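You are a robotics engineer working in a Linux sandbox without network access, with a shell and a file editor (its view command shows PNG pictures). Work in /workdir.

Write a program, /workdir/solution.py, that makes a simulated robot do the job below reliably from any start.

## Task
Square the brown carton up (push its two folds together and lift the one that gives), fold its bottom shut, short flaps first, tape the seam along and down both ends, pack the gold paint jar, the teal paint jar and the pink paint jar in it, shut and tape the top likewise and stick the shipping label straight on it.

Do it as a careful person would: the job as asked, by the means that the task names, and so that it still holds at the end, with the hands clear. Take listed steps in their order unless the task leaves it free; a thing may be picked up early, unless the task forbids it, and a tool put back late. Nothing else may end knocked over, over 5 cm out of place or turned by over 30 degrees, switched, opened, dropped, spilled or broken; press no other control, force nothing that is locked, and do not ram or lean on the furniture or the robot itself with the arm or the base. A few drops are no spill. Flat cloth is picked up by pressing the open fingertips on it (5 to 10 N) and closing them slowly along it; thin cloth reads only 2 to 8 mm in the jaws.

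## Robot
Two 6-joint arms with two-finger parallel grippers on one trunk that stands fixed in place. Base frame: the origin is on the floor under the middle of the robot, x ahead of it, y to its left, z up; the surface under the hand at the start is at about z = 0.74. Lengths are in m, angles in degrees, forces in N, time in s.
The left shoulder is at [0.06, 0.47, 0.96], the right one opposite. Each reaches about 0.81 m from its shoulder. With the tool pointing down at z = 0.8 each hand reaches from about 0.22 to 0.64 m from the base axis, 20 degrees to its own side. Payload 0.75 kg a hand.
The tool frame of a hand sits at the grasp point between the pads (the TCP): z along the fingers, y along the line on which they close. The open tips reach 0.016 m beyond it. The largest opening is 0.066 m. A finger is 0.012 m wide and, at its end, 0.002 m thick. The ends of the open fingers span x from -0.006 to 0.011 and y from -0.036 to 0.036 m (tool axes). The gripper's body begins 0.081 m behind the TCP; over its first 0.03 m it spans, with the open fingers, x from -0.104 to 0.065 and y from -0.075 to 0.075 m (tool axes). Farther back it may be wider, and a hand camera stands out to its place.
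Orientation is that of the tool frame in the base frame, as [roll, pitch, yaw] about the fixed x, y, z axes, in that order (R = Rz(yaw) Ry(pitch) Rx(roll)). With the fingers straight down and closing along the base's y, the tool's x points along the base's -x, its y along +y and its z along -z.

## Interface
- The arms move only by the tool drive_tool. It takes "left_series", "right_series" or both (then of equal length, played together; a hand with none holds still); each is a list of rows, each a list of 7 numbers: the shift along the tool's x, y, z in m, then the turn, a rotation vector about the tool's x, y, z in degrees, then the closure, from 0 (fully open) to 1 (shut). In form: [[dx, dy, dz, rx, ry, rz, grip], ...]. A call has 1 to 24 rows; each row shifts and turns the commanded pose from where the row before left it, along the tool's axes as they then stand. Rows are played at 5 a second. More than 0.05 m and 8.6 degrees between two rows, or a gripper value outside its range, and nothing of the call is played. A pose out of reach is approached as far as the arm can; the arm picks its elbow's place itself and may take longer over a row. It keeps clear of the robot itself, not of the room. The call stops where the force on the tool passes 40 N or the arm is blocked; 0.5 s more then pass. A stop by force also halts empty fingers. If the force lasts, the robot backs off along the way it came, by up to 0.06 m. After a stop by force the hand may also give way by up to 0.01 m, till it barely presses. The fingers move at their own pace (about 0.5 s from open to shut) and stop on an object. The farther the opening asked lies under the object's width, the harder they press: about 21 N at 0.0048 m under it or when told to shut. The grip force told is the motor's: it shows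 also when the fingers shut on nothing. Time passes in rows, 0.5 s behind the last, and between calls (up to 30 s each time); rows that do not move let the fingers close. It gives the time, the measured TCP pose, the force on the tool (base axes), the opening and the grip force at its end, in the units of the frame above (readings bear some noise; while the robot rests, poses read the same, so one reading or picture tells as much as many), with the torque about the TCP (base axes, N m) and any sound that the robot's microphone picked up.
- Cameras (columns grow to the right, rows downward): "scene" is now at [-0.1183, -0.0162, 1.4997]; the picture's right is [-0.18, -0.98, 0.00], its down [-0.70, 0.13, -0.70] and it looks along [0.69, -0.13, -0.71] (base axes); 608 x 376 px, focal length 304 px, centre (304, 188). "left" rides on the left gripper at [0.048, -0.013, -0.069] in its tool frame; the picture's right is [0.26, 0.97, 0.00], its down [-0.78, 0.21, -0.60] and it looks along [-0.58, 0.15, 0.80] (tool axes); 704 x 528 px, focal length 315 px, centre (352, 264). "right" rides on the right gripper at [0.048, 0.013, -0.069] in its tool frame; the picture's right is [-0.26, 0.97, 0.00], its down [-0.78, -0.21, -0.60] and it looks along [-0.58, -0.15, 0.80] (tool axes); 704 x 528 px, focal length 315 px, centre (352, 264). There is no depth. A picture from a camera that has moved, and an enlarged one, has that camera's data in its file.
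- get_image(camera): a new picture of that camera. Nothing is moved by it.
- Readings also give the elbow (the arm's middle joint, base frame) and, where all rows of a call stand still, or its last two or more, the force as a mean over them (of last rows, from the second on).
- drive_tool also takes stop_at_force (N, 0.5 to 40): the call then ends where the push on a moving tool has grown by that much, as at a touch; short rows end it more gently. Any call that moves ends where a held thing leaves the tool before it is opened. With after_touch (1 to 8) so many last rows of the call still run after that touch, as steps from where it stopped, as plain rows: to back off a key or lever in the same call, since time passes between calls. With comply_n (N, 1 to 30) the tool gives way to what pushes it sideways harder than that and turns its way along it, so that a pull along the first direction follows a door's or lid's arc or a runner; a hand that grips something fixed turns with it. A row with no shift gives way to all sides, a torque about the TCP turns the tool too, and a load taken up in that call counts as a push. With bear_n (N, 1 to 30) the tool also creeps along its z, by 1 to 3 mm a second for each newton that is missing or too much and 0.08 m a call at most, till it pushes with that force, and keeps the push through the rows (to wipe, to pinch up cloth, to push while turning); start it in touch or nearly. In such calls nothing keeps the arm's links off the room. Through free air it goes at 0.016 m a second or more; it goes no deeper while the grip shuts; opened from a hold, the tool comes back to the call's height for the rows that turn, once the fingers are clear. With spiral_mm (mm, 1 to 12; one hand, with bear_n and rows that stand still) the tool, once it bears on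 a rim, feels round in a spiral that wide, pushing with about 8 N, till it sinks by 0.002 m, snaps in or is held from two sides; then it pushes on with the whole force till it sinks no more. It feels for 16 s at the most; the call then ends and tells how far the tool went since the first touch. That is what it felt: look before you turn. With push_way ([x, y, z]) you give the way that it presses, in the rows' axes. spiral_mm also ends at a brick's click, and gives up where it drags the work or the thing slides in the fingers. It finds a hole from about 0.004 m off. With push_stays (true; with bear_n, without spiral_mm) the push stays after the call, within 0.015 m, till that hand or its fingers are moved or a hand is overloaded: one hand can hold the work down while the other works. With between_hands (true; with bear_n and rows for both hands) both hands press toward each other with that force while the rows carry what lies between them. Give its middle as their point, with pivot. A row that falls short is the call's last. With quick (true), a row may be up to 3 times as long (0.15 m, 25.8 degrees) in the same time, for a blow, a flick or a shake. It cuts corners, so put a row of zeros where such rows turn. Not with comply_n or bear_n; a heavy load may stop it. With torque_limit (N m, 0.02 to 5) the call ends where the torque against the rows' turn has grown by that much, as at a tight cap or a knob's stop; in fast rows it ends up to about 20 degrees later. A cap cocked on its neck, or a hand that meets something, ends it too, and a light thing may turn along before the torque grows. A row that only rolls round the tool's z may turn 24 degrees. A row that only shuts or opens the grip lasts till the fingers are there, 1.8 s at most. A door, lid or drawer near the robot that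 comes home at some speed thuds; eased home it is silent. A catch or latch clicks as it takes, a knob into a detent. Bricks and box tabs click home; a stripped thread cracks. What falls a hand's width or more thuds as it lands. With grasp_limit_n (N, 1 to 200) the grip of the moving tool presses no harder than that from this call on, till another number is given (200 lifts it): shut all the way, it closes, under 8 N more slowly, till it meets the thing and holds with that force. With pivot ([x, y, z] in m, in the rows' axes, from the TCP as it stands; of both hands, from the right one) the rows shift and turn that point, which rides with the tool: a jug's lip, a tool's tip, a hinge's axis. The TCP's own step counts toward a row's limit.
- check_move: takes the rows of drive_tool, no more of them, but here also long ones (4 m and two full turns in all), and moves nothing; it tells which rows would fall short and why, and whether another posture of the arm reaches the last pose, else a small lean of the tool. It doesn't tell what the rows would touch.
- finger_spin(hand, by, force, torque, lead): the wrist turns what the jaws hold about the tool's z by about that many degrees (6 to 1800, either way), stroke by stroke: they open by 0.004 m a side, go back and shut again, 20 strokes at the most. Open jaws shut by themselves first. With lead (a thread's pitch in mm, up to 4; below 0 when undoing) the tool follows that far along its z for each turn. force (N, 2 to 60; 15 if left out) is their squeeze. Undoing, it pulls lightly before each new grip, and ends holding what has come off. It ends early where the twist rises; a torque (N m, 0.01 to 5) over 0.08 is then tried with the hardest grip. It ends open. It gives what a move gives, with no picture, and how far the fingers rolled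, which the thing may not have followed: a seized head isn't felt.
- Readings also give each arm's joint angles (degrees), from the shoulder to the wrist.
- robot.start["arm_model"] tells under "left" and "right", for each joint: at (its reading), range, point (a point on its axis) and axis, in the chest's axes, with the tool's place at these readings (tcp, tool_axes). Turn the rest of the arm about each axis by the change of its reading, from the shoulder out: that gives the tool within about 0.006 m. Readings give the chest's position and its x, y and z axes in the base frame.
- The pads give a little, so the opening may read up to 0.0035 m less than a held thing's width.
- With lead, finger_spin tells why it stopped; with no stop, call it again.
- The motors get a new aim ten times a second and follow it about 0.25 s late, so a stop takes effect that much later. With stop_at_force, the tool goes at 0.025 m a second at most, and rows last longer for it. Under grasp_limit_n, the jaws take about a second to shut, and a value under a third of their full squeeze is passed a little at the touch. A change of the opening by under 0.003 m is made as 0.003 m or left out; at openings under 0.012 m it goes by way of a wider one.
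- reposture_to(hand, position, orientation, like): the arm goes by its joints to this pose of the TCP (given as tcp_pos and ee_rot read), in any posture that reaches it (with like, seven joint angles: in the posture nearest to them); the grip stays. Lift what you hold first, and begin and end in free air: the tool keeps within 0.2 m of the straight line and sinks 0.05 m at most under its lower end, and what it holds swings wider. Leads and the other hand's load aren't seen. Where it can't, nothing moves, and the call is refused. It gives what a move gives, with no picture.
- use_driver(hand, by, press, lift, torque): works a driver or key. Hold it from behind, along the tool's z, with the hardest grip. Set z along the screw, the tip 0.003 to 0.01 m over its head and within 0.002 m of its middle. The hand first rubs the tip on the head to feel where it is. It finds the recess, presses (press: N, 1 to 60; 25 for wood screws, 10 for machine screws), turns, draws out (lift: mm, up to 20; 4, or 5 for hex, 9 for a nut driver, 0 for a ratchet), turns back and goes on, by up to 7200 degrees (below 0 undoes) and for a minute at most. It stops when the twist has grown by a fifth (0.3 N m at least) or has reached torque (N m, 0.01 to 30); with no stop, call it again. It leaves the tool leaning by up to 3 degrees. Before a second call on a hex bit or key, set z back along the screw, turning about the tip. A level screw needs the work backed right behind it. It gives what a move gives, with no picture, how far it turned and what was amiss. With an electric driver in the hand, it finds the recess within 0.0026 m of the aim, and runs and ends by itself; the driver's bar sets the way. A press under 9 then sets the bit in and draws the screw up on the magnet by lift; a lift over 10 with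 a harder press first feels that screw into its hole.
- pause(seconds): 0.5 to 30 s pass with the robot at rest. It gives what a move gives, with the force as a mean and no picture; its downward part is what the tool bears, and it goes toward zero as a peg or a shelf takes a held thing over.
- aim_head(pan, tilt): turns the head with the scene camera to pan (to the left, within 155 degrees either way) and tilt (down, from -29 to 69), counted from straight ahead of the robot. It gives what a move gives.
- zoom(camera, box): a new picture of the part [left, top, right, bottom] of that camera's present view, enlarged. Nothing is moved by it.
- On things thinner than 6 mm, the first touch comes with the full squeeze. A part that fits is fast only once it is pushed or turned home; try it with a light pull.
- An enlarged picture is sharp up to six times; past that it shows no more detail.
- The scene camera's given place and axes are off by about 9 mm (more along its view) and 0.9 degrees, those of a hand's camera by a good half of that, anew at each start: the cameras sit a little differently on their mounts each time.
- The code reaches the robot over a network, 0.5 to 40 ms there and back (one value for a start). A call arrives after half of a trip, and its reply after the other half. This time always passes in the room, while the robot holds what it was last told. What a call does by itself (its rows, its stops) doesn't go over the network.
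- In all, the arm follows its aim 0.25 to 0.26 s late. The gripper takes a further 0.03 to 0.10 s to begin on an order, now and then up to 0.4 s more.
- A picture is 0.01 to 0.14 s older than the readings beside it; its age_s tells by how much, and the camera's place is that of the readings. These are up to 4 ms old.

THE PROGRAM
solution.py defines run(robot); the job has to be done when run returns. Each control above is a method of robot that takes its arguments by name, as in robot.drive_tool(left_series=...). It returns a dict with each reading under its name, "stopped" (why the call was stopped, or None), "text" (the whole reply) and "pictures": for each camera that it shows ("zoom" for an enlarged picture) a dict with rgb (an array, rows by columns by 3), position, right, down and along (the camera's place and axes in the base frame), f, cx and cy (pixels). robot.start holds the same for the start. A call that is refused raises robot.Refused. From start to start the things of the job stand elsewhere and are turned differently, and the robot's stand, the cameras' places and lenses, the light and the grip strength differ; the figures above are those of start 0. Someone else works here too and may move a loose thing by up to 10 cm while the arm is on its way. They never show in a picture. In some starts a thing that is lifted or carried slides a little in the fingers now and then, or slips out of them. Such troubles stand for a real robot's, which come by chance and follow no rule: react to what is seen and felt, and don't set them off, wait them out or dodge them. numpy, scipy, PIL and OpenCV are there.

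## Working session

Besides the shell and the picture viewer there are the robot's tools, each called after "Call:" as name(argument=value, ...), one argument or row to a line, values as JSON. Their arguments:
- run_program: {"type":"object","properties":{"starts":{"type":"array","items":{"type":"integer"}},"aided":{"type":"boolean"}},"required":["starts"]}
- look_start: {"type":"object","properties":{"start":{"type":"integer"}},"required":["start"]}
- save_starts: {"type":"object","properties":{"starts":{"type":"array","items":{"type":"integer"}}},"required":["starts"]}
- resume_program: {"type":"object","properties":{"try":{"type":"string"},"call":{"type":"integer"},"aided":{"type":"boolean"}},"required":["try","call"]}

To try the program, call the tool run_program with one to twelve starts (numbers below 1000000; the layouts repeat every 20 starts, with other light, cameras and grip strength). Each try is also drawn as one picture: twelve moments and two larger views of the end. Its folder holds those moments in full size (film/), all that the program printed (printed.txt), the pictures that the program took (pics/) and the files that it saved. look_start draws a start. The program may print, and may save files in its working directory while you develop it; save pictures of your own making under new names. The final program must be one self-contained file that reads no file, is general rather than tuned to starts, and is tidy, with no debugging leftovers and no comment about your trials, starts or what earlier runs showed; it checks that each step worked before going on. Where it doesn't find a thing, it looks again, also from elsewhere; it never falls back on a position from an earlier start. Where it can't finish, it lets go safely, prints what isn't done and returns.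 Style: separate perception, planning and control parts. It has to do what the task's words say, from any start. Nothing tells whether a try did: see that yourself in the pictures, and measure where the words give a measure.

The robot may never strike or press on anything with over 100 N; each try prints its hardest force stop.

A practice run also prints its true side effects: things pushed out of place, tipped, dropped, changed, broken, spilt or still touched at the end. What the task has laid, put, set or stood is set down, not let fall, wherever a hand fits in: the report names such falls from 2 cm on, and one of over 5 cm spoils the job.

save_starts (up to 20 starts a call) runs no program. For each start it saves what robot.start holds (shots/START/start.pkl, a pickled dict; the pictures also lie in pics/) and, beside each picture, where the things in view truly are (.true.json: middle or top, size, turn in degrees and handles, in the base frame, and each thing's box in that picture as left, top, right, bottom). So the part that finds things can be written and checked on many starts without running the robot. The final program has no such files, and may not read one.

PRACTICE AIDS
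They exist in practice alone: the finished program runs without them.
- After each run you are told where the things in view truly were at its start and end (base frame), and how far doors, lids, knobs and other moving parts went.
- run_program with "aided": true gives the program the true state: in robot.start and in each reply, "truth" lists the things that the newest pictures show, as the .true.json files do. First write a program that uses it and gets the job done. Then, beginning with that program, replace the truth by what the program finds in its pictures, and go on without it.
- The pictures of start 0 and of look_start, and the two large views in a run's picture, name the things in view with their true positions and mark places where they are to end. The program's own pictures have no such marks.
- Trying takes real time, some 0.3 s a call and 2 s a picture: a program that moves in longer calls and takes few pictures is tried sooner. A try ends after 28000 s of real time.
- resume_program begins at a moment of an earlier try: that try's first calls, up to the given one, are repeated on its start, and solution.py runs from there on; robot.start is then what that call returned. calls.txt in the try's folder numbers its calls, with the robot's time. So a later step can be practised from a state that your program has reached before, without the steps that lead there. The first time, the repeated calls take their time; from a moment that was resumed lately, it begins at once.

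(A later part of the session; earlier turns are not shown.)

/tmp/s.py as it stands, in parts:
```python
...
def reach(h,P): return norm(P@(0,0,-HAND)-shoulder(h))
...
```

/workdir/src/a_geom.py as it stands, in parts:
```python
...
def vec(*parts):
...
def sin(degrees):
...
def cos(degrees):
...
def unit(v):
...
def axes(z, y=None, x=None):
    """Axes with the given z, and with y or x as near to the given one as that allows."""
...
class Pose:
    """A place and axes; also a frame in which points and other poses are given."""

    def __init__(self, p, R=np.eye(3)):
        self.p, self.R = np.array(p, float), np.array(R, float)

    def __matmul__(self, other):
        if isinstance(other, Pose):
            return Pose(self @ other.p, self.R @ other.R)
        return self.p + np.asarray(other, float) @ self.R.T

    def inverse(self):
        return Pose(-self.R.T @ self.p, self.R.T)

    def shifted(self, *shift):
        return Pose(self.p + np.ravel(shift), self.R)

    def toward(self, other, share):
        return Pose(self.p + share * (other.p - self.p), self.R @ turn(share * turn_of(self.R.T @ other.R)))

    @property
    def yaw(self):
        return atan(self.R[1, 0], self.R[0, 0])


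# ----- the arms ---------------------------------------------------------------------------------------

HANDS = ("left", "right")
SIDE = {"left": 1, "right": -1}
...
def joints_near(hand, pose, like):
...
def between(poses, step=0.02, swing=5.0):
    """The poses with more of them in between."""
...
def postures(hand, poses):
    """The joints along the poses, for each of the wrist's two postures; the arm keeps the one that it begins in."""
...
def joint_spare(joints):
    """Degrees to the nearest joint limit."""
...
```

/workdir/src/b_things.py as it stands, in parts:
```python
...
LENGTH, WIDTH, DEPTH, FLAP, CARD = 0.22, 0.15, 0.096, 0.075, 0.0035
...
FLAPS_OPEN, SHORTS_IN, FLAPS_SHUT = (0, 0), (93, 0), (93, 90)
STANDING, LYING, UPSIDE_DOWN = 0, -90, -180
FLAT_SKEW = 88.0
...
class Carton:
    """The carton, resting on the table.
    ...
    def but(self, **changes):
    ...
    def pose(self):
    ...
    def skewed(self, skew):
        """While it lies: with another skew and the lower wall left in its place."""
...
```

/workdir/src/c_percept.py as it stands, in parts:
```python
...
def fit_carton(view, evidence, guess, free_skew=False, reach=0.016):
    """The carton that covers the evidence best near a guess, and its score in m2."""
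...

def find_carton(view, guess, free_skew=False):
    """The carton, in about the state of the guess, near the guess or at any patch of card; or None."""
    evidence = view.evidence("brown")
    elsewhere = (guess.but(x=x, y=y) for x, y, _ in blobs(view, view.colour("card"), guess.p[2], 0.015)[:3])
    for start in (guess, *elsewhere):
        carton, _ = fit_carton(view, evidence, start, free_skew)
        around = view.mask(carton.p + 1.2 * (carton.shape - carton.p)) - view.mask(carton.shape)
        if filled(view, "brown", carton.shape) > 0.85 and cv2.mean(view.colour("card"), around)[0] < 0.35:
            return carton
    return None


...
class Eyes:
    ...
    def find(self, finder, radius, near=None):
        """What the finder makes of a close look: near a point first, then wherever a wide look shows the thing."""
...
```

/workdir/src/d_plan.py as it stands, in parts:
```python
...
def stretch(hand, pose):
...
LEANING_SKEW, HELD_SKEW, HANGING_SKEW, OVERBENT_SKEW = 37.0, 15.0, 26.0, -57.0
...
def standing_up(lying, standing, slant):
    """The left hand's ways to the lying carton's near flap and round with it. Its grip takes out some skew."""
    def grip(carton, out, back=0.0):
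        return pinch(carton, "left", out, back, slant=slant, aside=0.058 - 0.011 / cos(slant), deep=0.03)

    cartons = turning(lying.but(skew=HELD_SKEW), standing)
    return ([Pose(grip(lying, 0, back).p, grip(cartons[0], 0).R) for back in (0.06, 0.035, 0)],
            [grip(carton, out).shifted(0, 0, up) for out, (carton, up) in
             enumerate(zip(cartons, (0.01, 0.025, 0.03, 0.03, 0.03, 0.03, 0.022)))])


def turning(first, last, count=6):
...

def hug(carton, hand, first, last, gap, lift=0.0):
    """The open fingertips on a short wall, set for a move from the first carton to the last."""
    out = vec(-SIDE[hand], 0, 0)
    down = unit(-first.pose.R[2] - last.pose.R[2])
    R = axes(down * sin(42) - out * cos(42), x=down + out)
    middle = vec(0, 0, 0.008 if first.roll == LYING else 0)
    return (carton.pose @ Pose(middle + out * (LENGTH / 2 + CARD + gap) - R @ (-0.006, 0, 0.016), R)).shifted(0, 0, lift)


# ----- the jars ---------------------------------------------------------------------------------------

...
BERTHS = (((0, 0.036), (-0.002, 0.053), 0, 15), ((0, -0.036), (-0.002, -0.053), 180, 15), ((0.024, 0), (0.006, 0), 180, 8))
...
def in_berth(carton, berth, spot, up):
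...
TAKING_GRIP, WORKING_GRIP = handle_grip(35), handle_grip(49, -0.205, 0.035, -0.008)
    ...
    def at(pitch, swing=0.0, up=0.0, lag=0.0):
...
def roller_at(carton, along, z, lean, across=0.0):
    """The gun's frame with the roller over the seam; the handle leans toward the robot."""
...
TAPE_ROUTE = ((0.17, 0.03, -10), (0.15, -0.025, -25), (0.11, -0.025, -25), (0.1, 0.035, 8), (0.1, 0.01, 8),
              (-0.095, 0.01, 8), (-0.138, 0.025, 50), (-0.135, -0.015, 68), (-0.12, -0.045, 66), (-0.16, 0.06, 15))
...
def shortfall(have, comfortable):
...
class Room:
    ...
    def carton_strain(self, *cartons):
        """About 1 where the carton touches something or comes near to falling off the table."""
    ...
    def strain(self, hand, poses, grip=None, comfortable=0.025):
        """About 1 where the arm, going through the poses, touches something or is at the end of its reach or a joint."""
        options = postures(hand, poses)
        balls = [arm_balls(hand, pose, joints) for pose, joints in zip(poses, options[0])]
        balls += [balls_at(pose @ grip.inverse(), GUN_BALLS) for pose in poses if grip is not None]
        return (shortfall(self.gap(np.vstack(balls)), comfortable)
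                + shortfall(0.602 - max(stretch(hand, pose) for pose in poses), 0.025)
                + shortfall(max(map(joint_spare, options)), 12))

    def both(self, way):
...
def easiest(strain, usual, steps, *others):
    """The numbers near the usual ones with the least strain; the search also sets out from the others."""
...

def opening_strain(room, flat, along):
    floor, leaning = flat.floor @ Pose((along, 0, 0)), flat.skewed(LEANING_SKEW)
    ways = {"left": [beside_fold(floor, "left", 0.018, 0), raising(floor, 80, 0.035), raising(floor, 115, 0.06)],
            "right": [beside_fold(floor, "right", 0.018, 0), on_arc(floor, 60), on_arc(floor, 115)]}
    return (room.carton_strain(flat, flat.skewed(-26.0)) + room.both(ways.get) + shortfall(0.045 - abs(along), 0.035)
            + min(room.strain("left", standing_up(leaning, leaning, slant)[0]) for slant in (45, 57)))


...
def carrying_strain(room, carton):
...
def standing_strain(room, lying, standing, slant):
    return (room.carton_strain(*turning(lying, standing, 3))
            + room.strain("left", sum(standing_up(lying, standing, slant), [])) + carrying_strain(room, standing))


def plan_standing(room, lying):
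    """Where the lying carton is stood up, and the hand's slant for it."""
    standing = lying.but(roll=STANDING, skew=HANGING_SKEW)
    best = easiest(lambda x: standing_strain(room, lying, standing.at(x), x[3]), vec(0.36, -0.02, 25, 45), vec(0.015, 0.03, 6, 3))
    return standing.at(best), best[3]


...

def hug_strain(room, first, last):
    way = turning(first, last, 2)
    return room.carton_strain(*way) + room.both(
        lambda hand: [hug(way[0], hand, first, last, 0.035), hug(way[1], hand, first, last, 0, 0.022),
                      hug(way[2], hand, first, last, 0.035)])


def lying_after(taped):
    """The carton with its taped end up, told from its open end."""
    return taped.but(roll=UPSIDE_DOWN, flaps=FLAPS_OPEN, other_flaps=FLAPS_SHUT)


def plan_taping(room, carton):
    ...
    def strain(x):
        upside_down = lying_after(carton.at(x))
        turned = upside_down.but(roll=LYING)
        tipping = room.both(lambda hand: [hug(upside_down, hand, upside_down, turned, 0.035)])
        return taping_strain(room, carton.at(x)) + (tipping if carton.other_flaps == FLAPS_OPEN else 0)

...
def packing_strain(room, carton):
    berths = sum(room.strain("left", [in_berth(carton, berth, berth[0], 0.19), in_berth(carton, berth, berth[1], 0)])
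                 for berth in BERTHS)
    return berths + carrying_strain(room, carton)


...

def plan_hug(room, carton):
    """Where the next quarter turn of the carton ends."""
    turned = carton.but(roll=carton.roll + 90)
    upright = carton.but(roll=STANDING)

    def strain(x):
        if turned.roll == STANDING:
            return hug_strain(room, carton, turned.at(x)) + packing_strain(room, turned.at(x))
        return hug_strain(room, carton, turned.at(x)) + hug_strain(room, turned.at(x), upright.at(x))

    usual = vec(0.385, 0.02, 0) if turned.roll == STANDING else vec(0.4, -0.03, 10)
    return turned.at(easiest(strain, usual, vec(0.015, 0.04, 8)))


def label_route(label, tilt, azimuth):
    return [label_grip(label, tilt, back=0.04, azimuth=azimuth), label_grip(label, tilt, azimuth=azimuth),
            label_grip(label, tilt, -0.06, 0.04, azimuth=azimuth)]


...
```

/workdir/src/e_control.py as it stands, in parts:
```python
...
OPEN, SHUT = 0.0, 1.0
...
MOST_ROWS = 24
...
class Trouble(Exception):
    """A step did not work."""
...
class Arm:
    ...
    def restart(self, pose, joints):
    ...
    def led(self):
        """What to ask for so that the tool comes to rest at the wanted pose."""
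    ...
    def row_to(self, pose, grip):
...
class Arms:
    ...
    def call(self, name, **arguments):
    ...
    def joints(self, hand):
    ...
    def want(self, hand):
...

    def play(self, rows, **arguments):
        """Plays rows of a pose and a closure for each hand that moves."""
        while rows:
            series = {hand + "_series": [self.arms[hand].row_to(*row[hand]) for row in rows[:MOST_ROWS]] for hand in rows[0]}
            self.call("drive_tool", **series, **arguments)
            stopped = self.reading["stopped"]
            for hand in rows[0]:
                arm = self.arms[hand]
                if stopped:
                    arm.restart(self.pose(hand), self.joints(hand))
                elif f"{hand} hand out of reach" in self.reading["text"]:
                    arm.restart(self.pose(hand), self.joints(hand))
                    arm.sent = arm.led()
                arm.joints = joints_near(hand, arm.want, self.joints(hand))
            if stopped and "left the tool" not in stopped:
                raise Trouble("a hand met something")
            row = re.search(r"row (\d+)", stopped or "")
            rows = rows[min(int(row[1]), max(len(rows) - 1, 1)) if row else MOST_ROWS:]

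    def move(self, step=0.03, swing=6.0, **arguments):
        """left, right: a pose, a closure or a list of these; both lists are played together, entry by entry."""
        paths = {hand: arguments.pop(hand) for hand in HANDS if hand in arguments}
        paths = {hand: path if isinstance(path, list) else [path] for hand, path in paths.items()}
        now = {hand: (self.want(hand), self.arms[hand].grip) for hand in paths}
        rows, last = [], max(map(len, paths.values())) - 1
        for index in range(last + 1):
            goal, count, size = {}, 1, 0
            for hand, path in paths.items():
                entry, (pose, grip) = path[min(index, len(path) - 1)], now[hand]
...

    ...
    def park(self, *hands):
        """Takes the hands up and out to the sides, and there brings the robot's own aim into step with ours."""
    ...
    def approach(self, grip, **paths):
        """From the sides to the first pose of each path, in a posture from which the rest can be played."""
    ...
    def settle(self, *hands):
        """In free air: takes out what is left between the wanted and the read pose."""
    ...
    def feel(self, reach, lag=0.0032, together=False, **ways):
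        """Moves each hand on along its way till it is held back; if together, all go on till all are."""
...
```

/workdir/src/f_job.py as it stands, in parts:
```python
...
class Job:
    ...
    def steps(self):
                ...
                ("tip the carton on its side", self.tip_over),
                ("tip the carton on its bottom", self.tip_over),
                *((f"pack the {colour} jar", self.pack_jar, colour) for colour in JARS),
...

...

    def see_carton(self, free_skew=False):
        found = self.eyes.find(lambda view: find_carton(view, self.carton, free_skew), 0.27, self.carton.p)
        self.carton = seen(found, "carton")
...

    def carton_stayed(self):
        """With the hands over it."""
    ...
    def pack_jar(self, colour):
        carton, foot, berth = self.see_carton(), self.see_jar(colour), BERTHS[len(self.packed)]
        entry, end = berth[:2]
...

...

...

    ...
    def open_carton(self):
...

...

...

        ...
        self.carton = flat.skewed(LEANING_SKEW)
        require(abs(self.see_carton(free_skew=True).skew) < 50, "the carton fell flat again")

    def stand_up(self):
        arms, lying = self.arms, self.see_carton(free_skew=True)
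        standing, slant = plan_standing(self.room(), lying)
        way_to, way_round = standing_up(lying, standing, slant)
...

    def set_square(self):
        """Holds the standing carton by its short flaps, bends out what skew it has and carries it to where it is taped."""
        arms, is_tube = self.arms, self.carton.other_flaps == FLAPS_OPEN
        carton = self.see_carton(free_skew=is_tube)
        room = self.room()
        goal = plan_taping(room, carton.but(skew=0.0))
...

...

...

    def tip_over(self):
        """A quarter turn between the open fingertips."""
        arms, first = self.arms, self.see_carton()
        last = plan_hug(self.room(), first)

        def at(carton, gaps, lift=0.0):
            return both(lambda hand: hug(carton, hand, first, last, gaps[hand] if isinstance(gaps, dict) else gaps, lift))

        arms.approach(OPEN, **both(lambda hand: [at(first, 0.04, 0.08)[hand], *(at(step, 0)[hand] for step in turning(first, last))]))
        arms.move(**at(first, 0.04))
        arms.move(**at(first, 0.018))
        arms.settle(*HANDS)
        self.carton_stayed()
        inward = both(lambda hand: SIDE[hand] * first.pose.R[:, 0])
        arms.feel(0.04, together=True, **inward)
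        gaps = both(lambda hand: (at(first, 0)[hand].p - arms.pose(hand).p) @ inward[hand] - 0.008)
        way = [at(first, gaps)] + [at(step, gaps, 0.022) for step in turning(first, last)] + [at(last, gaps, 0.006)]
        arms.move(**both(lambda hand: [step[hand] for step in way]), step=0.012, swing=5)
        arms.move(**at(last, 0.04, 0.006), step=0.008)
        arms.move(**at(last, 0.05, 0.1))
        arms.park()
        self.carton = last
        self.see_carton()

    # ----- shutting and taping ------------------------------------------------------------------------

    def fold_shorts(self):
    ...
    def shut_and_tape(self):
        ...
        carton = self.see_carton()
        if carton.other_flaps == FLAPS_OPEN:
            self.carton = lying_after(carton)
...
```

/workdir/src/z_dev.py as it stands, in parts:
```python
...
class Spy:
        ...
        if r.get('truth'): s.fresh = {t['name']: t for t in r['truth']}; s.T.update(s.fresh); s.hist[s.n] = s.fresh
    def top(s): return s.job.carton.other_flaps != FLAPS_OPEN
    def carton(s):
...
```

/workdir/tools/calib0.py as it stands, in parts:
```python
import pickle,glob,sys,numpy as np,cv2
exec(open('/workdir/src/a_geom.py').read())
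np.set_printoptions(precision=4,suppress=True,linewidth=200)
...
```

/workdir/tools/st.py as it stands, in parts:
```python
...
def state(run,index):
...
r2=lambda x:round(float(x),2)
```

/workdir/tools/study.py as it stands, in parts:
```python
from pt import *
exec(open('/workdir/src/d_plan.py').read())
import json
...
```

```bash
cd /workdir && cat tools/g2.py && cat > /tmp/a.py <<'E'
import sys; sys.path.insert(0,'/workdir/tools')
from st import *
job,T=state('093',10)
for place in ((.38,-.09,53),(.385,-.11,52),(.36,-.11,60),(.40,-.05,45)):
    c=Carton(*place,flaps=FLAPS_SHUT)
    path=[roller_at(c,*p)@WORKING_GRIP for p in TAPE_ROUTE]
    J=max(postures('right',between(path,.01,2)),key=joint_spare)
    print(place,joint_spare(J),'minbend',np.abs(J[:,4]).min()); 
    if place[0]==.38: print(np.round(J[::6]).astype(int))
E
python3 /tmp/a.py
```

```text
from study import *
r=lambda x:round(float(x),2)
for s in map(int,sys.argv[1:]):
    L=layout(s); room=Room(L['fixed']+placed(L['gun'],GUN),L['edge']); flat=L['flat']; t0=time.time()
    goal,along=plan_opening(room,flat); ly=goal.skewed(37.); st,sl=plan_standing(room,ly); ob=plan_overbending(room,st,-50.)
    print(s,L['dx'],L['dy'],flat.place,'->','same' if goal is flat else goal.place,r(opening_strain(room,goal,along)),'stand',st.place,sl,r(standing_strain(room,ly,st,sl)),'bent',ob.place,r(room.carton_strain(ob)+carrying_strain(room,ob)))
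(0.38, -0.09, 53) 19.864459831525437 minbend 52.595062819585735
[[ 15  26  48  31  78 -33]
 [ 11  31  52  40  77 -37]
 [ 12  29  61  45  74 -39]
 [ 18  19  70  36  66 -37]
 [ 27  11  73  23  60 -30]
 [ 36   7  73   6  59 -21]
 [ 40   4  81   3  53 -16]
 [ 49   3  83  -4  53  -5]
 [ 58   3  83 -12  54   6]
 [ 68   5  81 -20  57  16]
 [ 79  11  77 -37  64  25]
 [ 88  19  69 -49  74  28]
 [ 95  30  57 -58  84  26]
 [ 99  40  52 -66  89  25]
 [102  50  48 -73  93  25]
 [ 99  43  61 -69  87  33]
 [ 96  33  65 -62  81  33]
 [ 92  24  66 -53  77  31]
 [ 86  18  64 -42  75  26]
 [ 80  14  59 -29  75  21]]
(0.385, -0.11, 52) 23.75874052927098 minbend 52.02899511399658
(0.36, -0.11, 60) 30.885365237501333 minbend 51.27368490721138
(0.4, -0.05, 45) 6.664115818850206 minbend 55.381117315784216
```

```bash
cd /workdir && grep -n -A26 "def hug" dev/common.py | head -70; grep -n -B1 -A22 "hug" runs/079*/log.txt | cut -c1-220 | head -70
```

```text
44:def hug(d,K,K2,half,squeeze=.008,beta=42,top=.16,centre=(0,0,0),axis=0,tag='hug'):
45-    """carry the carton from K to K2 between the open fingertips"""
46-    c=d.c; a=np.eye(3)[axis]*np.sign(K.R[1,axis]); dirn=unit(-K.R[2]-K2.R[2]); dirn=unit(dirn-a*(a@dirn))
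47-    def hand(h,C,gap,up=0):
48-        s=SIDE[h]; R=axes(-s*a*cos(beta)+dirn*sin(beta),x=dirn+s*a)
49-        return (C@Pose(vec(*centre)+s*a*(half+gap)-R@(-.006,0,.016),R)).shifted(0,0,up)
50-    mid=[K.toward(K2,t) for t in np.linspace(0,1,7)]
51-    path=[K.shifted(0,0,.02)]+[Pose((*P.p[:2],TABLE+.02+np.abs(P.R[2])@(.1135,.0785,.123)),P.R) for P in mid[1:-1]]+[K2.shifted(0,0,.02),K2]
52-    for h in HANDS: go(c,h,hand(h,K,.04,.1),[hand(h,C,0) for C in path])
53-    show(d,'above'); c.move(**{h:[OPEN,hand(h,K,.04)] for h in HANDS}); show(d,'gap 40'); c.move(**{h:hand(h,K,.015) for h in HANDS}); c.settle(*HANDS); show(d,'gap 15'); d.zoom(K.p,.25)
54-    for g in (0,-squeeze/2,-squeeze):
55-        c.move(**{h:hand(h,K,g) for h in HANDS},step=.005); show(d,f'{tag} gap {g}')
56-    d.zoom(K.p,.25)
57-    for i,C in enumerate(path):
58-        c.move(**{h:hand(h,C,-squeeze) for h in HANDS},step=.012,swing=5); K_=show(d,f'{tag} {i}'); log('      off',np.round((K_.p-C.p)*1000),np.round(turn_of(K_.R@C.R.T)))
59-        if norm(turn_of(K_.R@C.R.T))>25: d.zoom(K.p,.25); raise Trouble('lost')
60-    c.move(**{h:[hand(h,K2,0),hand(h,K2,.04)] for h in HANDS},step=.008); show(d,f'RES {tag} released')
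61-    c.move(**{h:hand(h,K2,.05,.12) for h in HANDS})
62-def flap_grip(h,C,back=0,out=0,phi=42,end=-1,deep=.018):
63-    """pinch on the short flap at the carton's end (-1 bottom), coming from the side that is up while it lies"""
64-    sg=np.sign(C.R[1,0]); side=sg*SIDE[h]; z=vec(0,-sin(phi),-end*cos(phi))
65-    return C@Pose((side*.1117,0,end*.044),turn((0,end*side*out,0)))@Pose(vec(0,0,end*(.075-deep))-back*z,axes(z,y=(sg,0,0)))
66-def park(c,h):
67-    p=c.want(h)
68-    c.move(**{h:Pose((*p.p[:2],max(p.p[2],1.02)),p.R)}); c.reposture(h,Pose((.33,SIDE[h]*.3,1.05),DOWN))
69-def tumble_pinch(d,K,K2,out=25):
70-    c=d.c
--
241:def hug_pose(h,C,a,dirn,half,gap,beta=42,centre=(0,0,0)):
242-    s=SIDE[h]; R=axes(-s*a*cos(beta)+dirn*sin(beta),x=-(dirn+s*a)*HUGX)
243-    return C@Pose(vec(*centre)+s*a*(half+gap)-R@(.011 if HUGX>0 else -.006,0,.016),R)
244-HUGX=-1
245:def hug(d,K,K2,squeeze=.008,beta=42,centre=(0,0,0),tag='hug',opening=.066,dirn=None):
246-    c=d.c; a=vec(1,0,0)*np.sign(K.R[1,0]); dirn=unit(-K.R[2]-K2.R[2]) if dirn is None else dirn; dirn=unit(dirn-a*(a@dirn))
247-    hand=lambda h,C,gap,up=0:hug_pose(h,C,a,dirn,.1135,gap,beta,centre).shifted(0,0,up)
248-    corners=np.array([(0,v,w) for v in(-.08,.08) for w in(-.052,.123)])
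249-    on=lambda P,up:Pose((*P.p[:2],TABLE+up-(corners@P.R[2]).min()),P.R)
250-    path=[on(K.toward(K2,t),.022) for t in np.linspace(0,1,7)]+[on(K2,.006)]
251-    for h in HANDS: go(c,h,hand(h,K,.04,.08),[hand(h,C,0) for C in path])
252-    c.move(**{h:[closure(opening),hand(h,K,.04),hand(h,K,.018)] for h in HANDS}); c.settle(*HANDS); show(d,'gap 18')
253-    for g in (0,-squeeze):
254-        c.move(**{h:hand(h,K,g) for h in HANDS},step=.005); show(d,f'{tag} gap {g}')
255-    d.zoom(K.p,.25)
256-    for i,C in enumerate(path):
257-        c.move(**{h:hand(h,C,-squeeze) for h in HANDS},step=.012,swing=5)
258-        if not c.reading['text']: continue
259-        K_=show(d,f'{tag} {i}'); log('   >>   off',np.round((K_.p-C.p)*1000),np.round(turn_of(K_.R@C.R.T)))
260-        if norm(turn_of(K_.R@C.R.T))>25: d.zoom(K.p,.25); raise Trouble('lost')
261-    d.zoom(K.p,.25); c.move(**{h:[hand(h,C,0),hand(h,C,.04)] for h in HANDS},step=.008); show(d,f'RES {tag} released')
262-    c.move(**{h:hand(h,C,.05,.1) for h in HANDS}); return on(K2,0)
263-def jar_axes(U,sign,tilt): return U.R@axes((0,sign*sin(tilt),-cos(tilt)),x=(0,-sign,0))
264-def pack(d,name,sign,tilt,spots,az=0):
265-    c=d.c; K=show(d,name); U=rim_frame(K,end=1,near=-90); R=jar_axes(U,sign,tilt); p=np.array(d.spy.T[name+' paint jar']['centre']); p[2]=.801
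266-    P=Pose(p,rz(az)@R); at=lambda uv,z:Pose((*(U@(*uv,0))[:2],z),R)
267-    go(c,'left',P.shifted(0,0,.12),[P,P.shifted(0,0,.2),at(spots[0],1.0),at(spots[-1],.81)]); c.move(left=[OPEN,P.shifted(0,0,.04)]); c.settle('left'); c.move(left=[P,SHUT,SHUT],step=.015); log('   >> width',c.opening('left'))
268-    c.move(left=[P.shifted(0,0,.2),at(spots[0],1.0)]); c.settle('left'); d.pic('left')
269-    def tell(tag):
270-        j=d.spy.fresh.get(name+' paint jar'); log('   >>',tag,j and (np.round((U.inverse()@j['centre'])*1000),j['centre'][2],j['tilt']))
271-    tell('over'); c.move(left=at(spots[0],.84),step=.02); tell('in'); c.move(left=[at(s,.815) for s in spots],step=.006); tell('there'); show(d); d.zoom(U.p,.2)
48-#239 t=510.1 r p=[ 0.491 -0.192  0.87 ] e=[ 5 -4  1] r=[ 0  0 -1] F=[19  1 -5] w=0.066 g=0 room=-2
49:   TRUTH hug gap 0 K=[ 0.378  -0.1116  0.864 ] u=[-0.83  0.55  0.  ] w=[ 0.  0. -1.] res=0.0003 | C[0.333, -0.174, 0.864] yaw-34.0 tilt90 bbf=90 bw=92 fbf=90 ftf=1 lbf=90 ltf=1 lw=88
50-#240 t=511.2 l p=[ 0.269 -0.049  0.869] e=[-11  -3   0] r=[-1  1  0] F=[-12  19   6] w=0.066 g=1 room=24
51-#240 t=511.2 r p=[ 0.491 -0.194  0.87 ] e=[ 11 -10   2] r=[-1 -1 -2] F=[25 -2 -6] w=0.066 g=0 room=-2
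52:   TRUTH hug gap -0.008 K=[ 0.3779 -0.1149  0.8641] u=[-0.84  0.54 -0.  ] w=[ 0.  0. -1.] res=0.0007 | C[0.334, -0.178, 0.864] yaw-33.0 tilt90 bbf=90 bw=92 fbf=90 ftf=1 lbf=90 ltf=1 lw=88
53-#242 t=512.5 l p=[ 0.268 -0.048  0.884] e=[-12  -2  -5] r=[-1  1  0] F=[-10   5  -6] w=0.0655 g=0 room=26
54-#242 t=512.5 r p=[ 0.489 -0.196  0.888] e=[ 10 -11  -1] r=[-1  0 -2] F=[ 8 -5 -7] w=0.066 g=0 room=-0
55:   TRUTH hug 0 K=[ 0.3772 -0.115   0.8809] u=[-0.84  0.55 -0.01] w=[ 0.01 -0.01 -1.  ] res=0.0007 | C[0.333, -0.178, 0.881] yaw-33.0 tilt90 bbf=90 bw=92 fbf=90 ftf=1 lbf=90 ltf=1 lw=88 rbf=90 rw=88
56-   >>   off [-5. -3. -4.] [-0. -0.  1.]
57-#243 t=514.4 l p=[ 0.283 -0.021  0.914] e=[-9  0 -3] r=[0 1 0] F=[-8 -6 -3] w=0.0655 g=0 room=41
58-#243 t=514.4 r p=[ 0.486 -0.194  0.894] e=[ 12 -14  -1] r=[-1 -1 -2] F=[12 -7 -8] w=0.066 g=0 room=19
59:   TRUTH hug 1 K=[ 0.3837 -0.1036  0.8935] u=[-0.76  0.65  0.06] w=[-0.21 -0.14 -0.97] res=0.0005 | C[0.334, -0.159, 0.912] yaw-40.0 tilt104 bbf=90 bw=92 fbf=90 ftf=1 lbf=90 ltf=1 lw=88 rbf=90 rw=88
60-   >>   off [-1. -6. -7.] [-1. -1.  1.]
61-#244 t=516.1 l p=[0.303 0.006 0.929] e=[-5  2 -2] r=[0 1 1] F=[-4 -5 -1] w=0.0655 g=0 room=51
62-#244 t=516.1 r p=[ 0.479 -0.193  0.895] e=[ 13 -16   1] r=[-1 -1 -2] F=[-1 -9 -1] w=0.066 g=0 room=28
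63:   TRUTH hug 2 K=[ 0.389  -0.0913  0.8975] u=[-0.66  0.74  0.1 ] w=[-0.42 -0.26 -0.87] res=0.0005 | C[0.339, -0.137, 0.935] yaw-48.0 tilt119 bbf=90 bw=92 fbf=90 ftf=1 lbf=90 ltf=1 lw=88 rbf=90 rw=88
64-   >>   off [ 1. -7. -9.] [-2. -2.  0.]
65-#245 t=518.4 l p=[0.323 0.031 0.927] e=[-3  2 -4] r=[1 1 1] F=[-2 -1 -2] w=0.0655 g=0 room=56
66-#245 t=518.4 r p=[ 0.47  -0.188  0.889] e=[ 13 -16   0] r=[-1 -1 -3] F=[  0 -12   0] w=0.066 g=1 room=27
67:   TRUTH hug 3 K=[ 0.3934 -0.078   0.8918] u=[-0.54  0.83  0.12] w=[-0.63 -0.31 -0.71] res=0.0005 | C[0.349, -0.111, 0.946] yaw-57.0 tilt134 bbf=90 btf=4 bw=92 fbf=90 ftf=1 lbf=90 ltf=1 lw=88 rbf=90 rw=88
68-   >>   off [  2.  -7. -12.] [-2. -2.  0.]
69-#246 t=520.8 l p=[0.346 0.055 0.912] e=[ 0  4 -4] r=[1 1 1] F=[-7 10  3] w=0.0655 g=0 room=54
70-#246 t=520.8 r p=[ 0.455 -0.179  0.876] e=[ 10 -13  -2] r=[-1 -1 -2] F=[ 0 -9  2] w=0.066 g=0 room=25
71:   TRUTH hug 4 K=[ 0.3917 -0.0626  0.8789] u=[-0.42  0.9   0.12] w=[-0.82 -0.32 -0.48] res=0.0007 | C[0.36, -0.083, 0.946] yaw-65.0 tilt150 bbf=90 btf=2 bw=92 fbf=90 ftf=1 lbf=90 ltf=1 lw=88 rbf=90 rw=88
72-   >>   off [ -2.  -5. -12.] [-2. -0.  1.]
73-#247 t=522.7 l p=[0.367 0.076 0.886] e=[ 2  4 -2] r=[1 0 0] F=[-11  12   1] w=0.0655 g=0 room=45
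74-#247 t=522.7 r p=[ 0.441 -0.169  0.859] e=[  6 -10  -3] r=[-1  0 -1] F=[-11 -12   2] w=0.066 g=0 room=22
75:   TRUTH hug 5 K=[ 0.3882 -0.0479  0.8541] u=[-0.32  0.95  0.07] w=[-0.92 -0.29 -0.27] res=0.0007 | C[0.369, -0.057, 0.928] yaw-72.0 tilt164 bbf=90 btf=1 bw=92 fbf=90 ftf=1 lbf=90 ltf=1 lw=88 rbf=90 rw=88
76-   >>   off [ -9.  -4. -16.] [-2. -2.  2.]
77-#248 t=524.6 l p=[0.386 0.095 0.846] e=[ 3  5 -2] r=[1 0 0] F=[-12  11   3] w=0.0655 g=0 room=31
78-#248 t=524.6 r p=[ 0.429 -0.155  0.843] e=[ 4 -6 -1] r=[-1  0 -1] F=[-10 -10   2] w=0.066 g=0 room=19
79:   TRUTH hug 6 K=[ 0.384  -0.0338  0.8263] u=[-0.23  0.97 -0.02] w=[-0.97 -0.23 -0.1 ] res=0.0005 | C[0.376, -0.032, 0.903] yaw-77.0 tilt174 bbf=90 btf=1 bw=92 fbf=90 ftf=1 lbf=90 ltf=1 lw=88 rbf=90 rw=88
80-   >>   off [-16.  -4. -16.] [-1. -6.  3.]
81-#249 t=525.7 l p=[0.387 0.095 0.83 ] e=[ 3  5 -2] r=[1 0 0] F=[-5  9  4] w=0.0655 g=0 room=29
82-#249 t=525.7 r p=[ 0.43  -0.155  0.832] e=[ 4 -6  3] r=[ 0  0 -1] F=[ -9 -10   7] w=0.0658 g=0 room=17
83:   TRUTH hug 7 K=[ 0.3876 -0.0325  0.819 ] u=[-0.21  0.98 -0.  ] w=[-0.98 -0.21 -0.01] res=0.0007 | C[0.386, -0.03, 0.896] yaw-78.0 tilt179 bbf=90 btf=1 bw=92 fbf=90 ftf=1 lbf=90 ltf=1 lw=88 rbf=90 rw=88
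84-   >>   off [-12.  -3.  -7.] [-1. -1.  2.]
85-#251 t=527.6 l p=[0.375 0.138 0.831] e=[ 0  1 -2] r=[1 0 0] F=[ 8 -5 -7] w=0.0655 g=0 room=33
86-#251 t=527.6 r p=[ 0.434 -0.195  0.829] e=[0 1 1] r=[0 0 0] F=[14  4 -6] w=0.0658 g=0 room=18
87:   TRUTH RES hug released K=[ 0.3881 -0.0318  0.8185] u=[-0.21  0.98 -0.  ] w=[-0.98 -0.21 -0.  ] res=0.0008 | C[0.387, -0.029, 0.895] yaw-78.0 tilt180 bbf=90 btf=1 bw=92 fbf=90 ftf=1 lbf=90 ltf=1 lw=88 rtf=-1 rw=88
88-#252 t=529.5 l p=[0.376 0.148 0.931] e=[ 3  1 -2] r=[0 0 0] F=[-1 -1 -6] w=0.0655 g=0 room=47
89-#252 t=529.5 r p=[ 0.435 -0.206  0.929] e=[-1  0  2] r=[0 0 0] F=[-2 -1 -5] w=0.0658 g=0 room=26
90-=== saved lying at call 252
```

```bash
cd /workdir && python3 - <<'E'
p='src/a_geom.py'; s=open(p).read()
s+='''

def least_bend(joints):
    """Degrees by which the wrist stays bent on its way through the joints; near straight, the forearm whirls."""
    bends = joints[:, 4] * np.exp(1j * np.radians(joints[:, 3]))
    return float(np.abs(np.interp(np.linspace(0, len(bends) - 1, 12 * len(bends)), range(len(bends)), bends)).min())
'''
open(p,'w').write(s)

p='src/d_plan.py'; s=open(p).read()
s=s.replace("+ shortfall(max(map(joint_spare, options)), 12))","+ shortfall(max(map(joint_spare, options)), 12) + shortfall(least_bend(options[0]), 15))")
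old=s[s.index("def hug(carton"):s.index("# ----- the jars")]
new='''def hug(carton, hand, slope, gap, lift=0.0):
    """The open fingertips on a short wall, for the quarter turn from upside down to lying; half way they slope so far down."""
    out, down = vec(-SIDE[hand], 0, 0), unit((0, -1, 1))
    R = axes(down * sin(slope) - out * cos(slope), x=down + out)
    return (carton.pose @ Pose(out * (LENGTH / 2 + CARD + gap) - R @ (-0.006, 0, 0.016), R)).shifted(0, 0, lift)


'''
s=s.replace(old,new)
old=s[s.index("def hug_strain("):s.index("def lying_after(")]
new='''def hug_strain(room, first, last, slopes):
    way = turning(first, last, 4)
    return room.carton_strain(*way) + sum(
        room.strain(hand, [hug(step, hand, slope, gap, lift) for step, gap, lift in
                           zip(way, (0.035, 0, 0, 0, 0.035), (0, 0.022, 0.022, 0.022, 0))])
        for hand, slope in zip(HANDS, slopes))


'''
s=s.replace(old,new)
s=s.replace('''        upside_down = lying_after(carton.at(x))
        turned = upside_down.but(roll=LYING)
        tipping = room.both(lambda hand: [hug(upside_down, hand, upside_down, turned, 0.035)])
''','''        tipping = room.both(lambda hand: [hug(lying_after(carton.at(x)), hand, 42, 0.035)])
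''')
old=s[s.index("def plan_hug("):s.index("def label_route(")]
new='''def plan_hug(room, carton):
    """Where the upside-down carton is laid on its side, and the two hands' slopes for it."""
    lying = carton.but(roll=LYING)

    def strain(x):
        return hug_strain(room, carton, lying.at(x), x[3:]) + reaching_strain(room, lying.at(x))

    best = max((easiest(strain, vec(0.4, -0.03, 10, slope, 42), vec(0.015, 0.04, 8, 3, 3)) for slope in (32, 48)),
               key=lambda x: -strain(x))
    return lying.at(best), dict(zip(HANDS, best[3:]))


'''
s=s.replace(old,new)
s=s.replace('''    return (room.carton_strain(flat, flat.skewed(-26.0)) + room.both(ways.get) + shortfall(0.045 - abs(along), 0.035)
            + min(room.strain("left", standing_up(leaning, leaning, slant)[0]) for slant in (45, 57)))
''','''    return (room.carton_strain(flat, flat.skewed(-26.0)) + room.both(ways.get) + shortfall(0.045 - abs(along), 0.035)
            + reaching_strain(room, flat.skewed(LEANING_SKEW)))
''')
s=s.replace('''def opening_strain(room, flat, along):
    floor, leaning = flat.floor @ Pose((along, 0, 0)), flat.skewed(LEANING_SKEW)
''','''def reaching_strain(room, lying):
    return min(room.strain("left", standing_up(lying, lying, slant)[0]) for slant in (45, 57))


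def opening_strain(room, flat, along):
    floor = flat.floor @ Pose((along, 0, 0))
''')
s=s.replace("cartons = turning(lying.but(skew=HELD_SKEW), standing)","cartons = turning(lying.but(skew=min(lying.skew, HELD_SKEW)), standing)")
s=s.replace('''            + room.strain("left", sum(standing_up(lying, standing, slant), [])) + carrying_strain(room, standing))
''','''            + room.strain("left", sum(standing_up(lying, standing, slant), [])) + carrying_strain(room, standing)
            + (0 if lying.is_tube else packing_strain(room, standing)))
''')
s=s.replace('''    standing = lying.but(roll=STANDING, skew=HANGING_SKEW)
    best = easiest(lambda x: standing_strain(room, lying, standing.at(x), x[3]), vec(0.36, -0.02, 25, 45), vec(0.015, 0.03, 6, 3))
''','''    standing = lying.but(roll=STANDING, skew=HANGING_SKEW if lying.is_tube else lying.skew)
    usual = vec(0.36, -0.02, 25, 45) if lying.is_tube else vec(0.37, 0.03, 10, 45)
    best = easiest(lambda x: standing_strain(room, lying, standing.at(x), x[3]), usual, vec(0.015, 0.03, 6, 3))
''')
s=s.replace('''    berths = sum(room.strain("left", [in_berth(carton, berth, berth[0], 0.19), in_berth(carton, berth, berth[1], 0)])
                 for berth in BERTHS)
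    return berths + carrying_strain(room, carton)
''','''    return sum(room.strain("left", [in_berth(carton, berth, berth[0], 0.19), in_berth(carton, berth, berth[1], 0)])
               for berth in BERTHS)
''')
s=s.replace("if carton.other_flaps == FLAPS_OPEN else 0","if carton.is_tube else 0")
open(p,'w').write(s)

p='src/b_things.py'; s=open(p).read()
s=s.replace('''    @property
    def place(self):''','''    @property
    def is_tube(self):
        """Whether the far end is still open, so that the walls can shear."""
        return self.other_flaps == FLAPS_OPEN

    @property
    def place(self):''')
open(p,'w').write(s)
E
cat > /tmp/a.py <<'E'
import sys; sys.path.insert(0,'/workdir/tools')
from st import *
job,T=state('093',10)
first=job.carton.but(x=.388,y=-.094,heading=54.2); last=first.but(roll=-90,x=.4,y=-.03,heading=10)
print(unit(-first.pose.R[2]-last.pose.R[2]))
room=job.room()
for hand in HANDS:
  for slope in (25,30,35,42,48,55):
    path=[hug(s,hand,slope,0,.022) for s in turning(first,last,12)]
    P=postures(hand,path); print(hand,slope,[r2(joint_spare(p)) for p in P],r2(least_bend(P[0])),r2(max(stretch(hand,p) for p in path)),r2(room.strain(hand,path)))
l,sl=plan_hug(room,first); print(l.place,sl,hug_strain(room,first,l,list(sl.values())),reaching_strain(room,l))
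st,sl=plan_standing(room,l); print(st.place,sl,standing_strain(room,l,st,sl))
E
python3 /tmp/a.py; cat tools/study.py | head -40
```

```text
[-0.     -0.7071  0.7071]
left 25 [-87.58, 31.33] 28.5 0.43 0.0
left 30 [-94.9, 31.72] 19.63 0.45 0.0
left 35 [-102.09, 31.75] 10.84 0.46 0.08
left 42 [30.64, -93.18] 1.33 0.48 0.83
left 48 [28.69, -78.78] 11.45 0.5 0.06
left 55 [25.67, -69.42] 23.06 0.53 0.0
right 25 [8.35, 3.52] 84.99 0.56 0.09
right 30 [5.99, 9.31] 86.09 0.55 0.05
right 35 [4.18, 15.14] 86.24 0.53 0.0
right 42 [2.3, 14.4] 79.67 0.52 0.0
right 48 [1.15, 11.23] 73.27 0.53 0.0
right 55 [0.22, 6.82] 65.12 0.55 0.19
[ 0.4  -0.05  8.  ] {'left': np.float64(49.5), 'right': np.float64(42.0)} 4.402553302086828e-05 0.0
[ 0.385   0.0975 11.5   ] 52.5 0.01480928501219892
from pt import *
exec(open('/workdir/src/d_plan.py').read())
import json
np.set_printoptions(precision=3,suppress=True,linewidth=220)
def layout(s):
    st=pickle.load(open(f'/workdir/shots/{s}/start.pkl','rb')); p=st['pictures']['scene']; V=View(p); V=View(p,grey=table_grey(V)); T={}
    for f in glob.glob(f'/workdir/shots/{s}/pics/*.true.json'):
        for t in json.load(open(f))['things']: T[t['name']]=t
    dx,dy=np.round(np.array(T['purple t-shirt']['centre'][:2])-(.349,.253),2) if 'purple t-shirt' in T else (0,0)
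    t=T['shipping label']; label=Pose(t['centre'],rz(t['yaw']+90))
    if 'carton leaflet' in T: t=T['carton leaflet']; leaf=on_table(*t['centre'][:2],t['yaw']+91.5)@Pose((-.079,0,0))
    else: leaf=find_leaflet(V) or on_table(.556+dx,-.28+dy)
    t=T['brown carton inside']; f=on_table(*t['top'][:2],t['yaw']+90)@(.042,-.075,0); flat=Carton(f[0],f[1],t['yaw']+90,LYING,FLAT_SKEW)
    gun=find_gun(V); 
    if gun is None: print('no gun',s); gun=on_table(.53+dx,-.63+dy,10,.029)
    shirts=[np.array([(.276,.334,0),(.246,.199,0),(.409,.165,0),(.397,.361,0)])+(dx,dy,.79),block((.52+dx,.68+dx),(.19+dy,.35+dy),(.795,))]
    return dict(V=V,T=T,dx=dx,dy=dy,label=label,leaf=leaf,flat=flat,gun=gun,fixed=shirts+placed(label,FEEDER)+placed(leaf,LEAFLET_BULK),edge=.19+dx)
if __name__=='__main__':
  for s in (map(int,sys.argv[1:]) if sys.argv[1:] else range(20)):
    t0=time.time(); L=layout(s); room=Room(L['fixed']+placed(L['gun'],GUN),L['edge']); free=Room(L['fixed'],L['edge']); f=lambda c:np.round(c.place,3).tolist(); r=lambda x:round(float(x),2)
    goal=plan_opening(room,L['flat']); grip=plan_slide(room,L['flat'],goal); lying=goal.skewed(33.); st,slant=plan_standing(room,lying)
    t1=plan_taping(room,st.but(skew=0.)); u=lying_after(t1); h1=plan_hug(room,u); h2=plan_hug(room,h1); t2=plan_taping(room,h2)
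    shut=t2.but(flaps=FLAPS_SHUT); lg,ls=plan_label(Room(L['fixed'][:2]+L['fixed'][3:]+[shut.shape.reshape(-1,3)],L['edge']),L['label'])
    print(s,(L['dx'].item(),L['dy'].item()),'edge',r(find_table_edge(L['V'])),'flat',f(L['flat']),'gun',L['gun'].p[:2],r(L['gun'].yaw),'\n   slide',grip,r(slide_strain(room,L['flat'],goal,grip)),'open',f(goal),r(opening_strain(room,goal,slant)),'stand',f(st),slant,r(standing_strain(room,lying,st,slant)),
      '\n   tape',f(t1),r(taping_strain(room,t1)),'h1',f(h1),r(hug_strain(room,u,h1)),'h2',f(h2),r(hug_strain(room,h1,h2)),r(packing_strain(room,h2)),'tape',f(t2),r(taping_strain(room,t2)),'label',lg,r(ls),round(time.time()-t0))
```

```bash
cd /workdir && ls runs/093_start10/pics/ runs/092_start10/pics | head -40; python3 tools/mont.py v/a.png 3 520 $(ls runs/093_start10/pics/*zoom.png | sed -n '1p;4p;5p;6p;7p;9p')
```

```text
runs/092_start10/pics:
178_zoom.json
178_zoom.png
180_zoom.json
180_zoom.png
192_zoom.json
192_zoom.png

runs/093_start10/pics/:
215_zoom.json
215_zoom.png
221_zoom.json
221_zoom.png
230_zoom.json
230_zoom.png
279_zoom.json
279_zoom.png
281_zoom.json
281_zoom.png
290_zoom.json
290_zoom.png
310_zoom.json
310_zoom.png
312_zoom.json
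312_zoom.png
318_zoom.json
318_zoom.png
335_zoom.json
335_zoom.png
337_scene.json
337_scene.png
```

View /workdir/v/a.png

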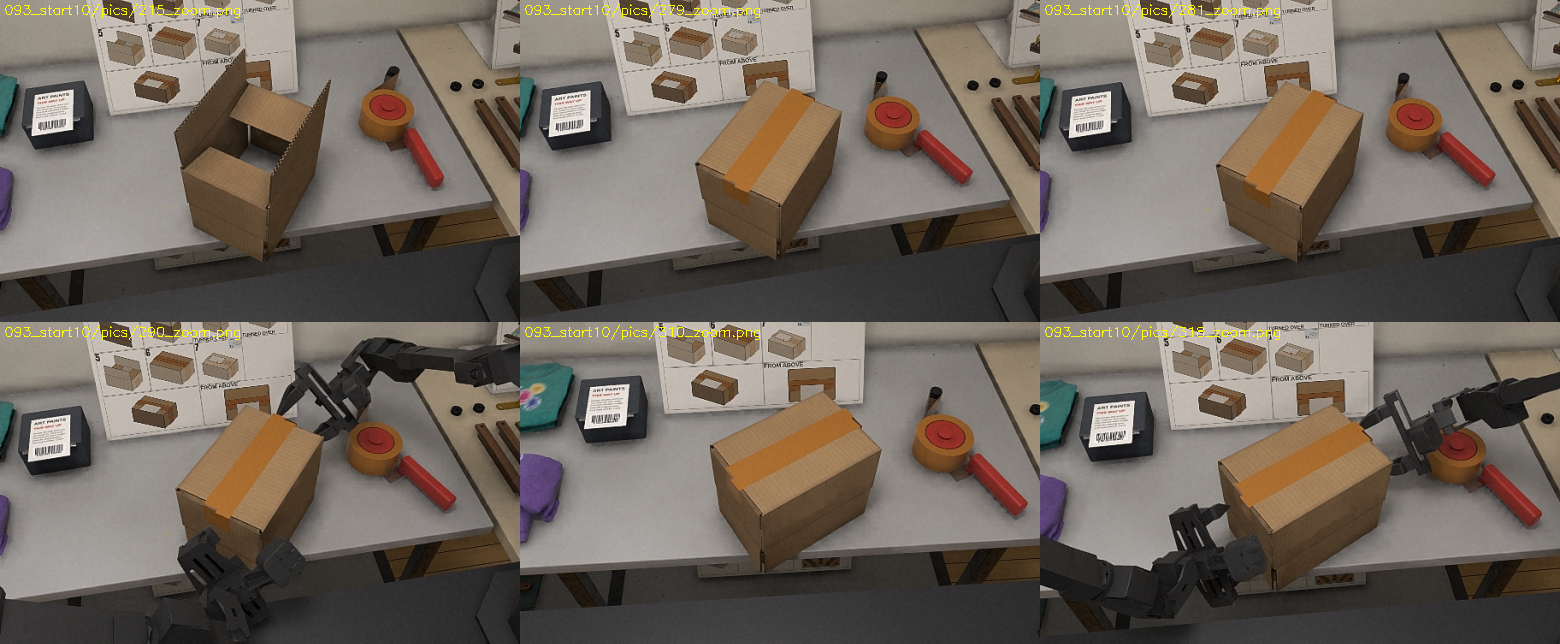

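```bash
cd /workdir && python3 - <<'E'
p='src/e_control.py'; s=open(p).read()
old=s[s.index("    def play(self"):s.index("    def move(self")]
new='''    def play(self, rows, **arguments):
        """Plays rows of a pose and a closure for each hand that moves; a call that ends early is taken up again."""
        breaks = 0
        while rows:
            series = {hand + "_series": [self.arms[hand].row_to(*row[hand]) for row in rows[:MOST_ROWS]] for hand in rows[0]}
            self.call("drive_tool", **series, **arguments)
            stopped, short = self.reading["stopped"], re.search("out of reach.*", self.reading["text"])
            for hand in rows[0]:
                arm = self.arms[hand]
                if stopped or short:
                    arm.restart(self.pose(hand), self.joints(hand))
                if short:
                    arm.sent = arm.led()
                arm.joints = joints_near(hand, arm.want, self.joints(hand))
            if stopped and "left the tool" not in stopped:
                raise Trouble("a hand met something")
            breaks += bool(short)
            if breaks > 3:
                raise Trouble("a hand could not reach its place")
            row = re.search(r"row (\\d+)", stopped or (short[0] if short else ""))
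            rows = rows[min(int(row[1]), max(len(rows) - 1, 1)) if row else MOST_ROWS:]

'''
s=s.replace(old,new); open(p,'w').write(s)

p='src/f_job.py'; s=open(p).read()
old=s[s.index("    def tip_over(self"):s.index("    # ----- shutting and taping")]
new='''    def tip_over(self):
        """A quarter turn between the open fingertips."""
        arms, first = self.arms, self.see_carton()
        last, slopes = plan_hug(self.room(), first)
        gaps = both(lambda hand: 0.0)

        def hugging(*points):
            return both(lambda hand: [hug(carton, hand, slopes[hand], gaps[hand] + gap, lift) for carton, gap, lift in points])

        way = [(step, -0.004, 0.022) for step in turning(first, last)]
        arms.approach(OPEN, **hugging((first, 0.04, 0.08), *way))
        arms.move(**hugging((first, 0.04, 0), (first, 0.018, 0)))
        arms.settle(*HANDS)
        self.carton_stayed()
        inward = both(lambda hand: SIDE[hand] * first.pose.R[:, 0])
        arms.feel(0.04, together=True, **inward)
        gaps = both(lambda hand: (hugging((first, 0, 0))[hand][0].p - arms.want(hand).p) @ inward[hand])
        arms.move(**hugging((first, -0.004, 0)))
        arms.move(**hugging(*way, (last, -0.004, 0.008)), step=0.02, swing=7, between_hands=True, bear_n=12)
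        arms.move(**hugging((last, 0.05, 0.008)), step=0.008)
        arms.move(**hugging((last, 0.06, 0.1)))
        arms.park()
        self.carton = last
        self.see_carton()

'''
s=s.replace(old,new)
s=s.replace('("tip the carton on its bottom", self.tip_over)','("stand the carton on its bottom", self.stand_up)')
s=s.replace("arms, lying = self.arms, self.see_carton(free_skew=True)\n        standing","arms, lying = self.arms, self.see_carton()\n        standing")
s=s.replace('''    def see_carton(self, free_skew=False):
        found = self.eyes.find(lambda view: find_carton(view, self.carton, free_skew), 0.27, self.carton.p)''','''    def see_carton(self):
        found = self.eyes.find(lambda view: find_carton(view, self.carton), 0.27, self.carton.p)''')
s=s.replace("see_carton(free_skew=True)","see_carton()").replace("see_carton(free_skew=is_tube)","see_carton()")
s=s.replace("arms, is_tube = self.arms, self.carton.other_flaps == FLAPS_OPEN\n        carton = self.see_carton()\n        room = self.room()","arms, carton, room = self.arms, self.see_carton(), self.room()")
s=s.replace("if carton.other_flaps == FLAPS_OPEN:","if carton.is_tube:")
open(p,'w').write(s)

p='src/b_things.py'; s=open(p).read()
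s=s.replace('''    @property
    def place(self):''','''    @property
    def may_shear(self):
        """It does unless it lies flat or an end is shut."""
        return self.skew != FLAT_SKEW and FLAPS_SHUT not in (self.flaps, self.other_flaps)

    @property
    def place(self):''')
s=s.replace('"""Whether the far end is still open, so that the walls can shear."""','"""Whether the end that is not worked on is still open."""')
open(p,'w').write(s)
p='src/c_percept.py'; s=open(p).read()
s=s.replace("def find_carton(view, guess, free_skew=False):","def find_carton(view, guess):").replace("fit_carton(view, evidence, start, free_skew)","fit_carton(view, evidence, start, guess.may_shear)")
open(p,'w').write(s)
E
sed -i 's/def top(s): return s.job.carton.other_flaps != FLAPS_OPEN/def top(s): return not s.job.carton.is_tube/' src/z_dev.py
grep -n "free_skew" src/*.py; ATT=1 tools/b.sh 11 093 10
```

```text
src/c_percept.py:214:def fit_carton(view, evidence, guess, free_skew=False, reach=0.016):
src/c_percept.py:217:        return guess.but(x=x[0], y=x[1], heading=x[2], skew=x[3] if free_skew else guess.skew)
src/c_percept.py:219:    count = 4 if free_skew else 3
=== 10 tip the carton on its side (after call 235, t=458.9, real 298)
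```

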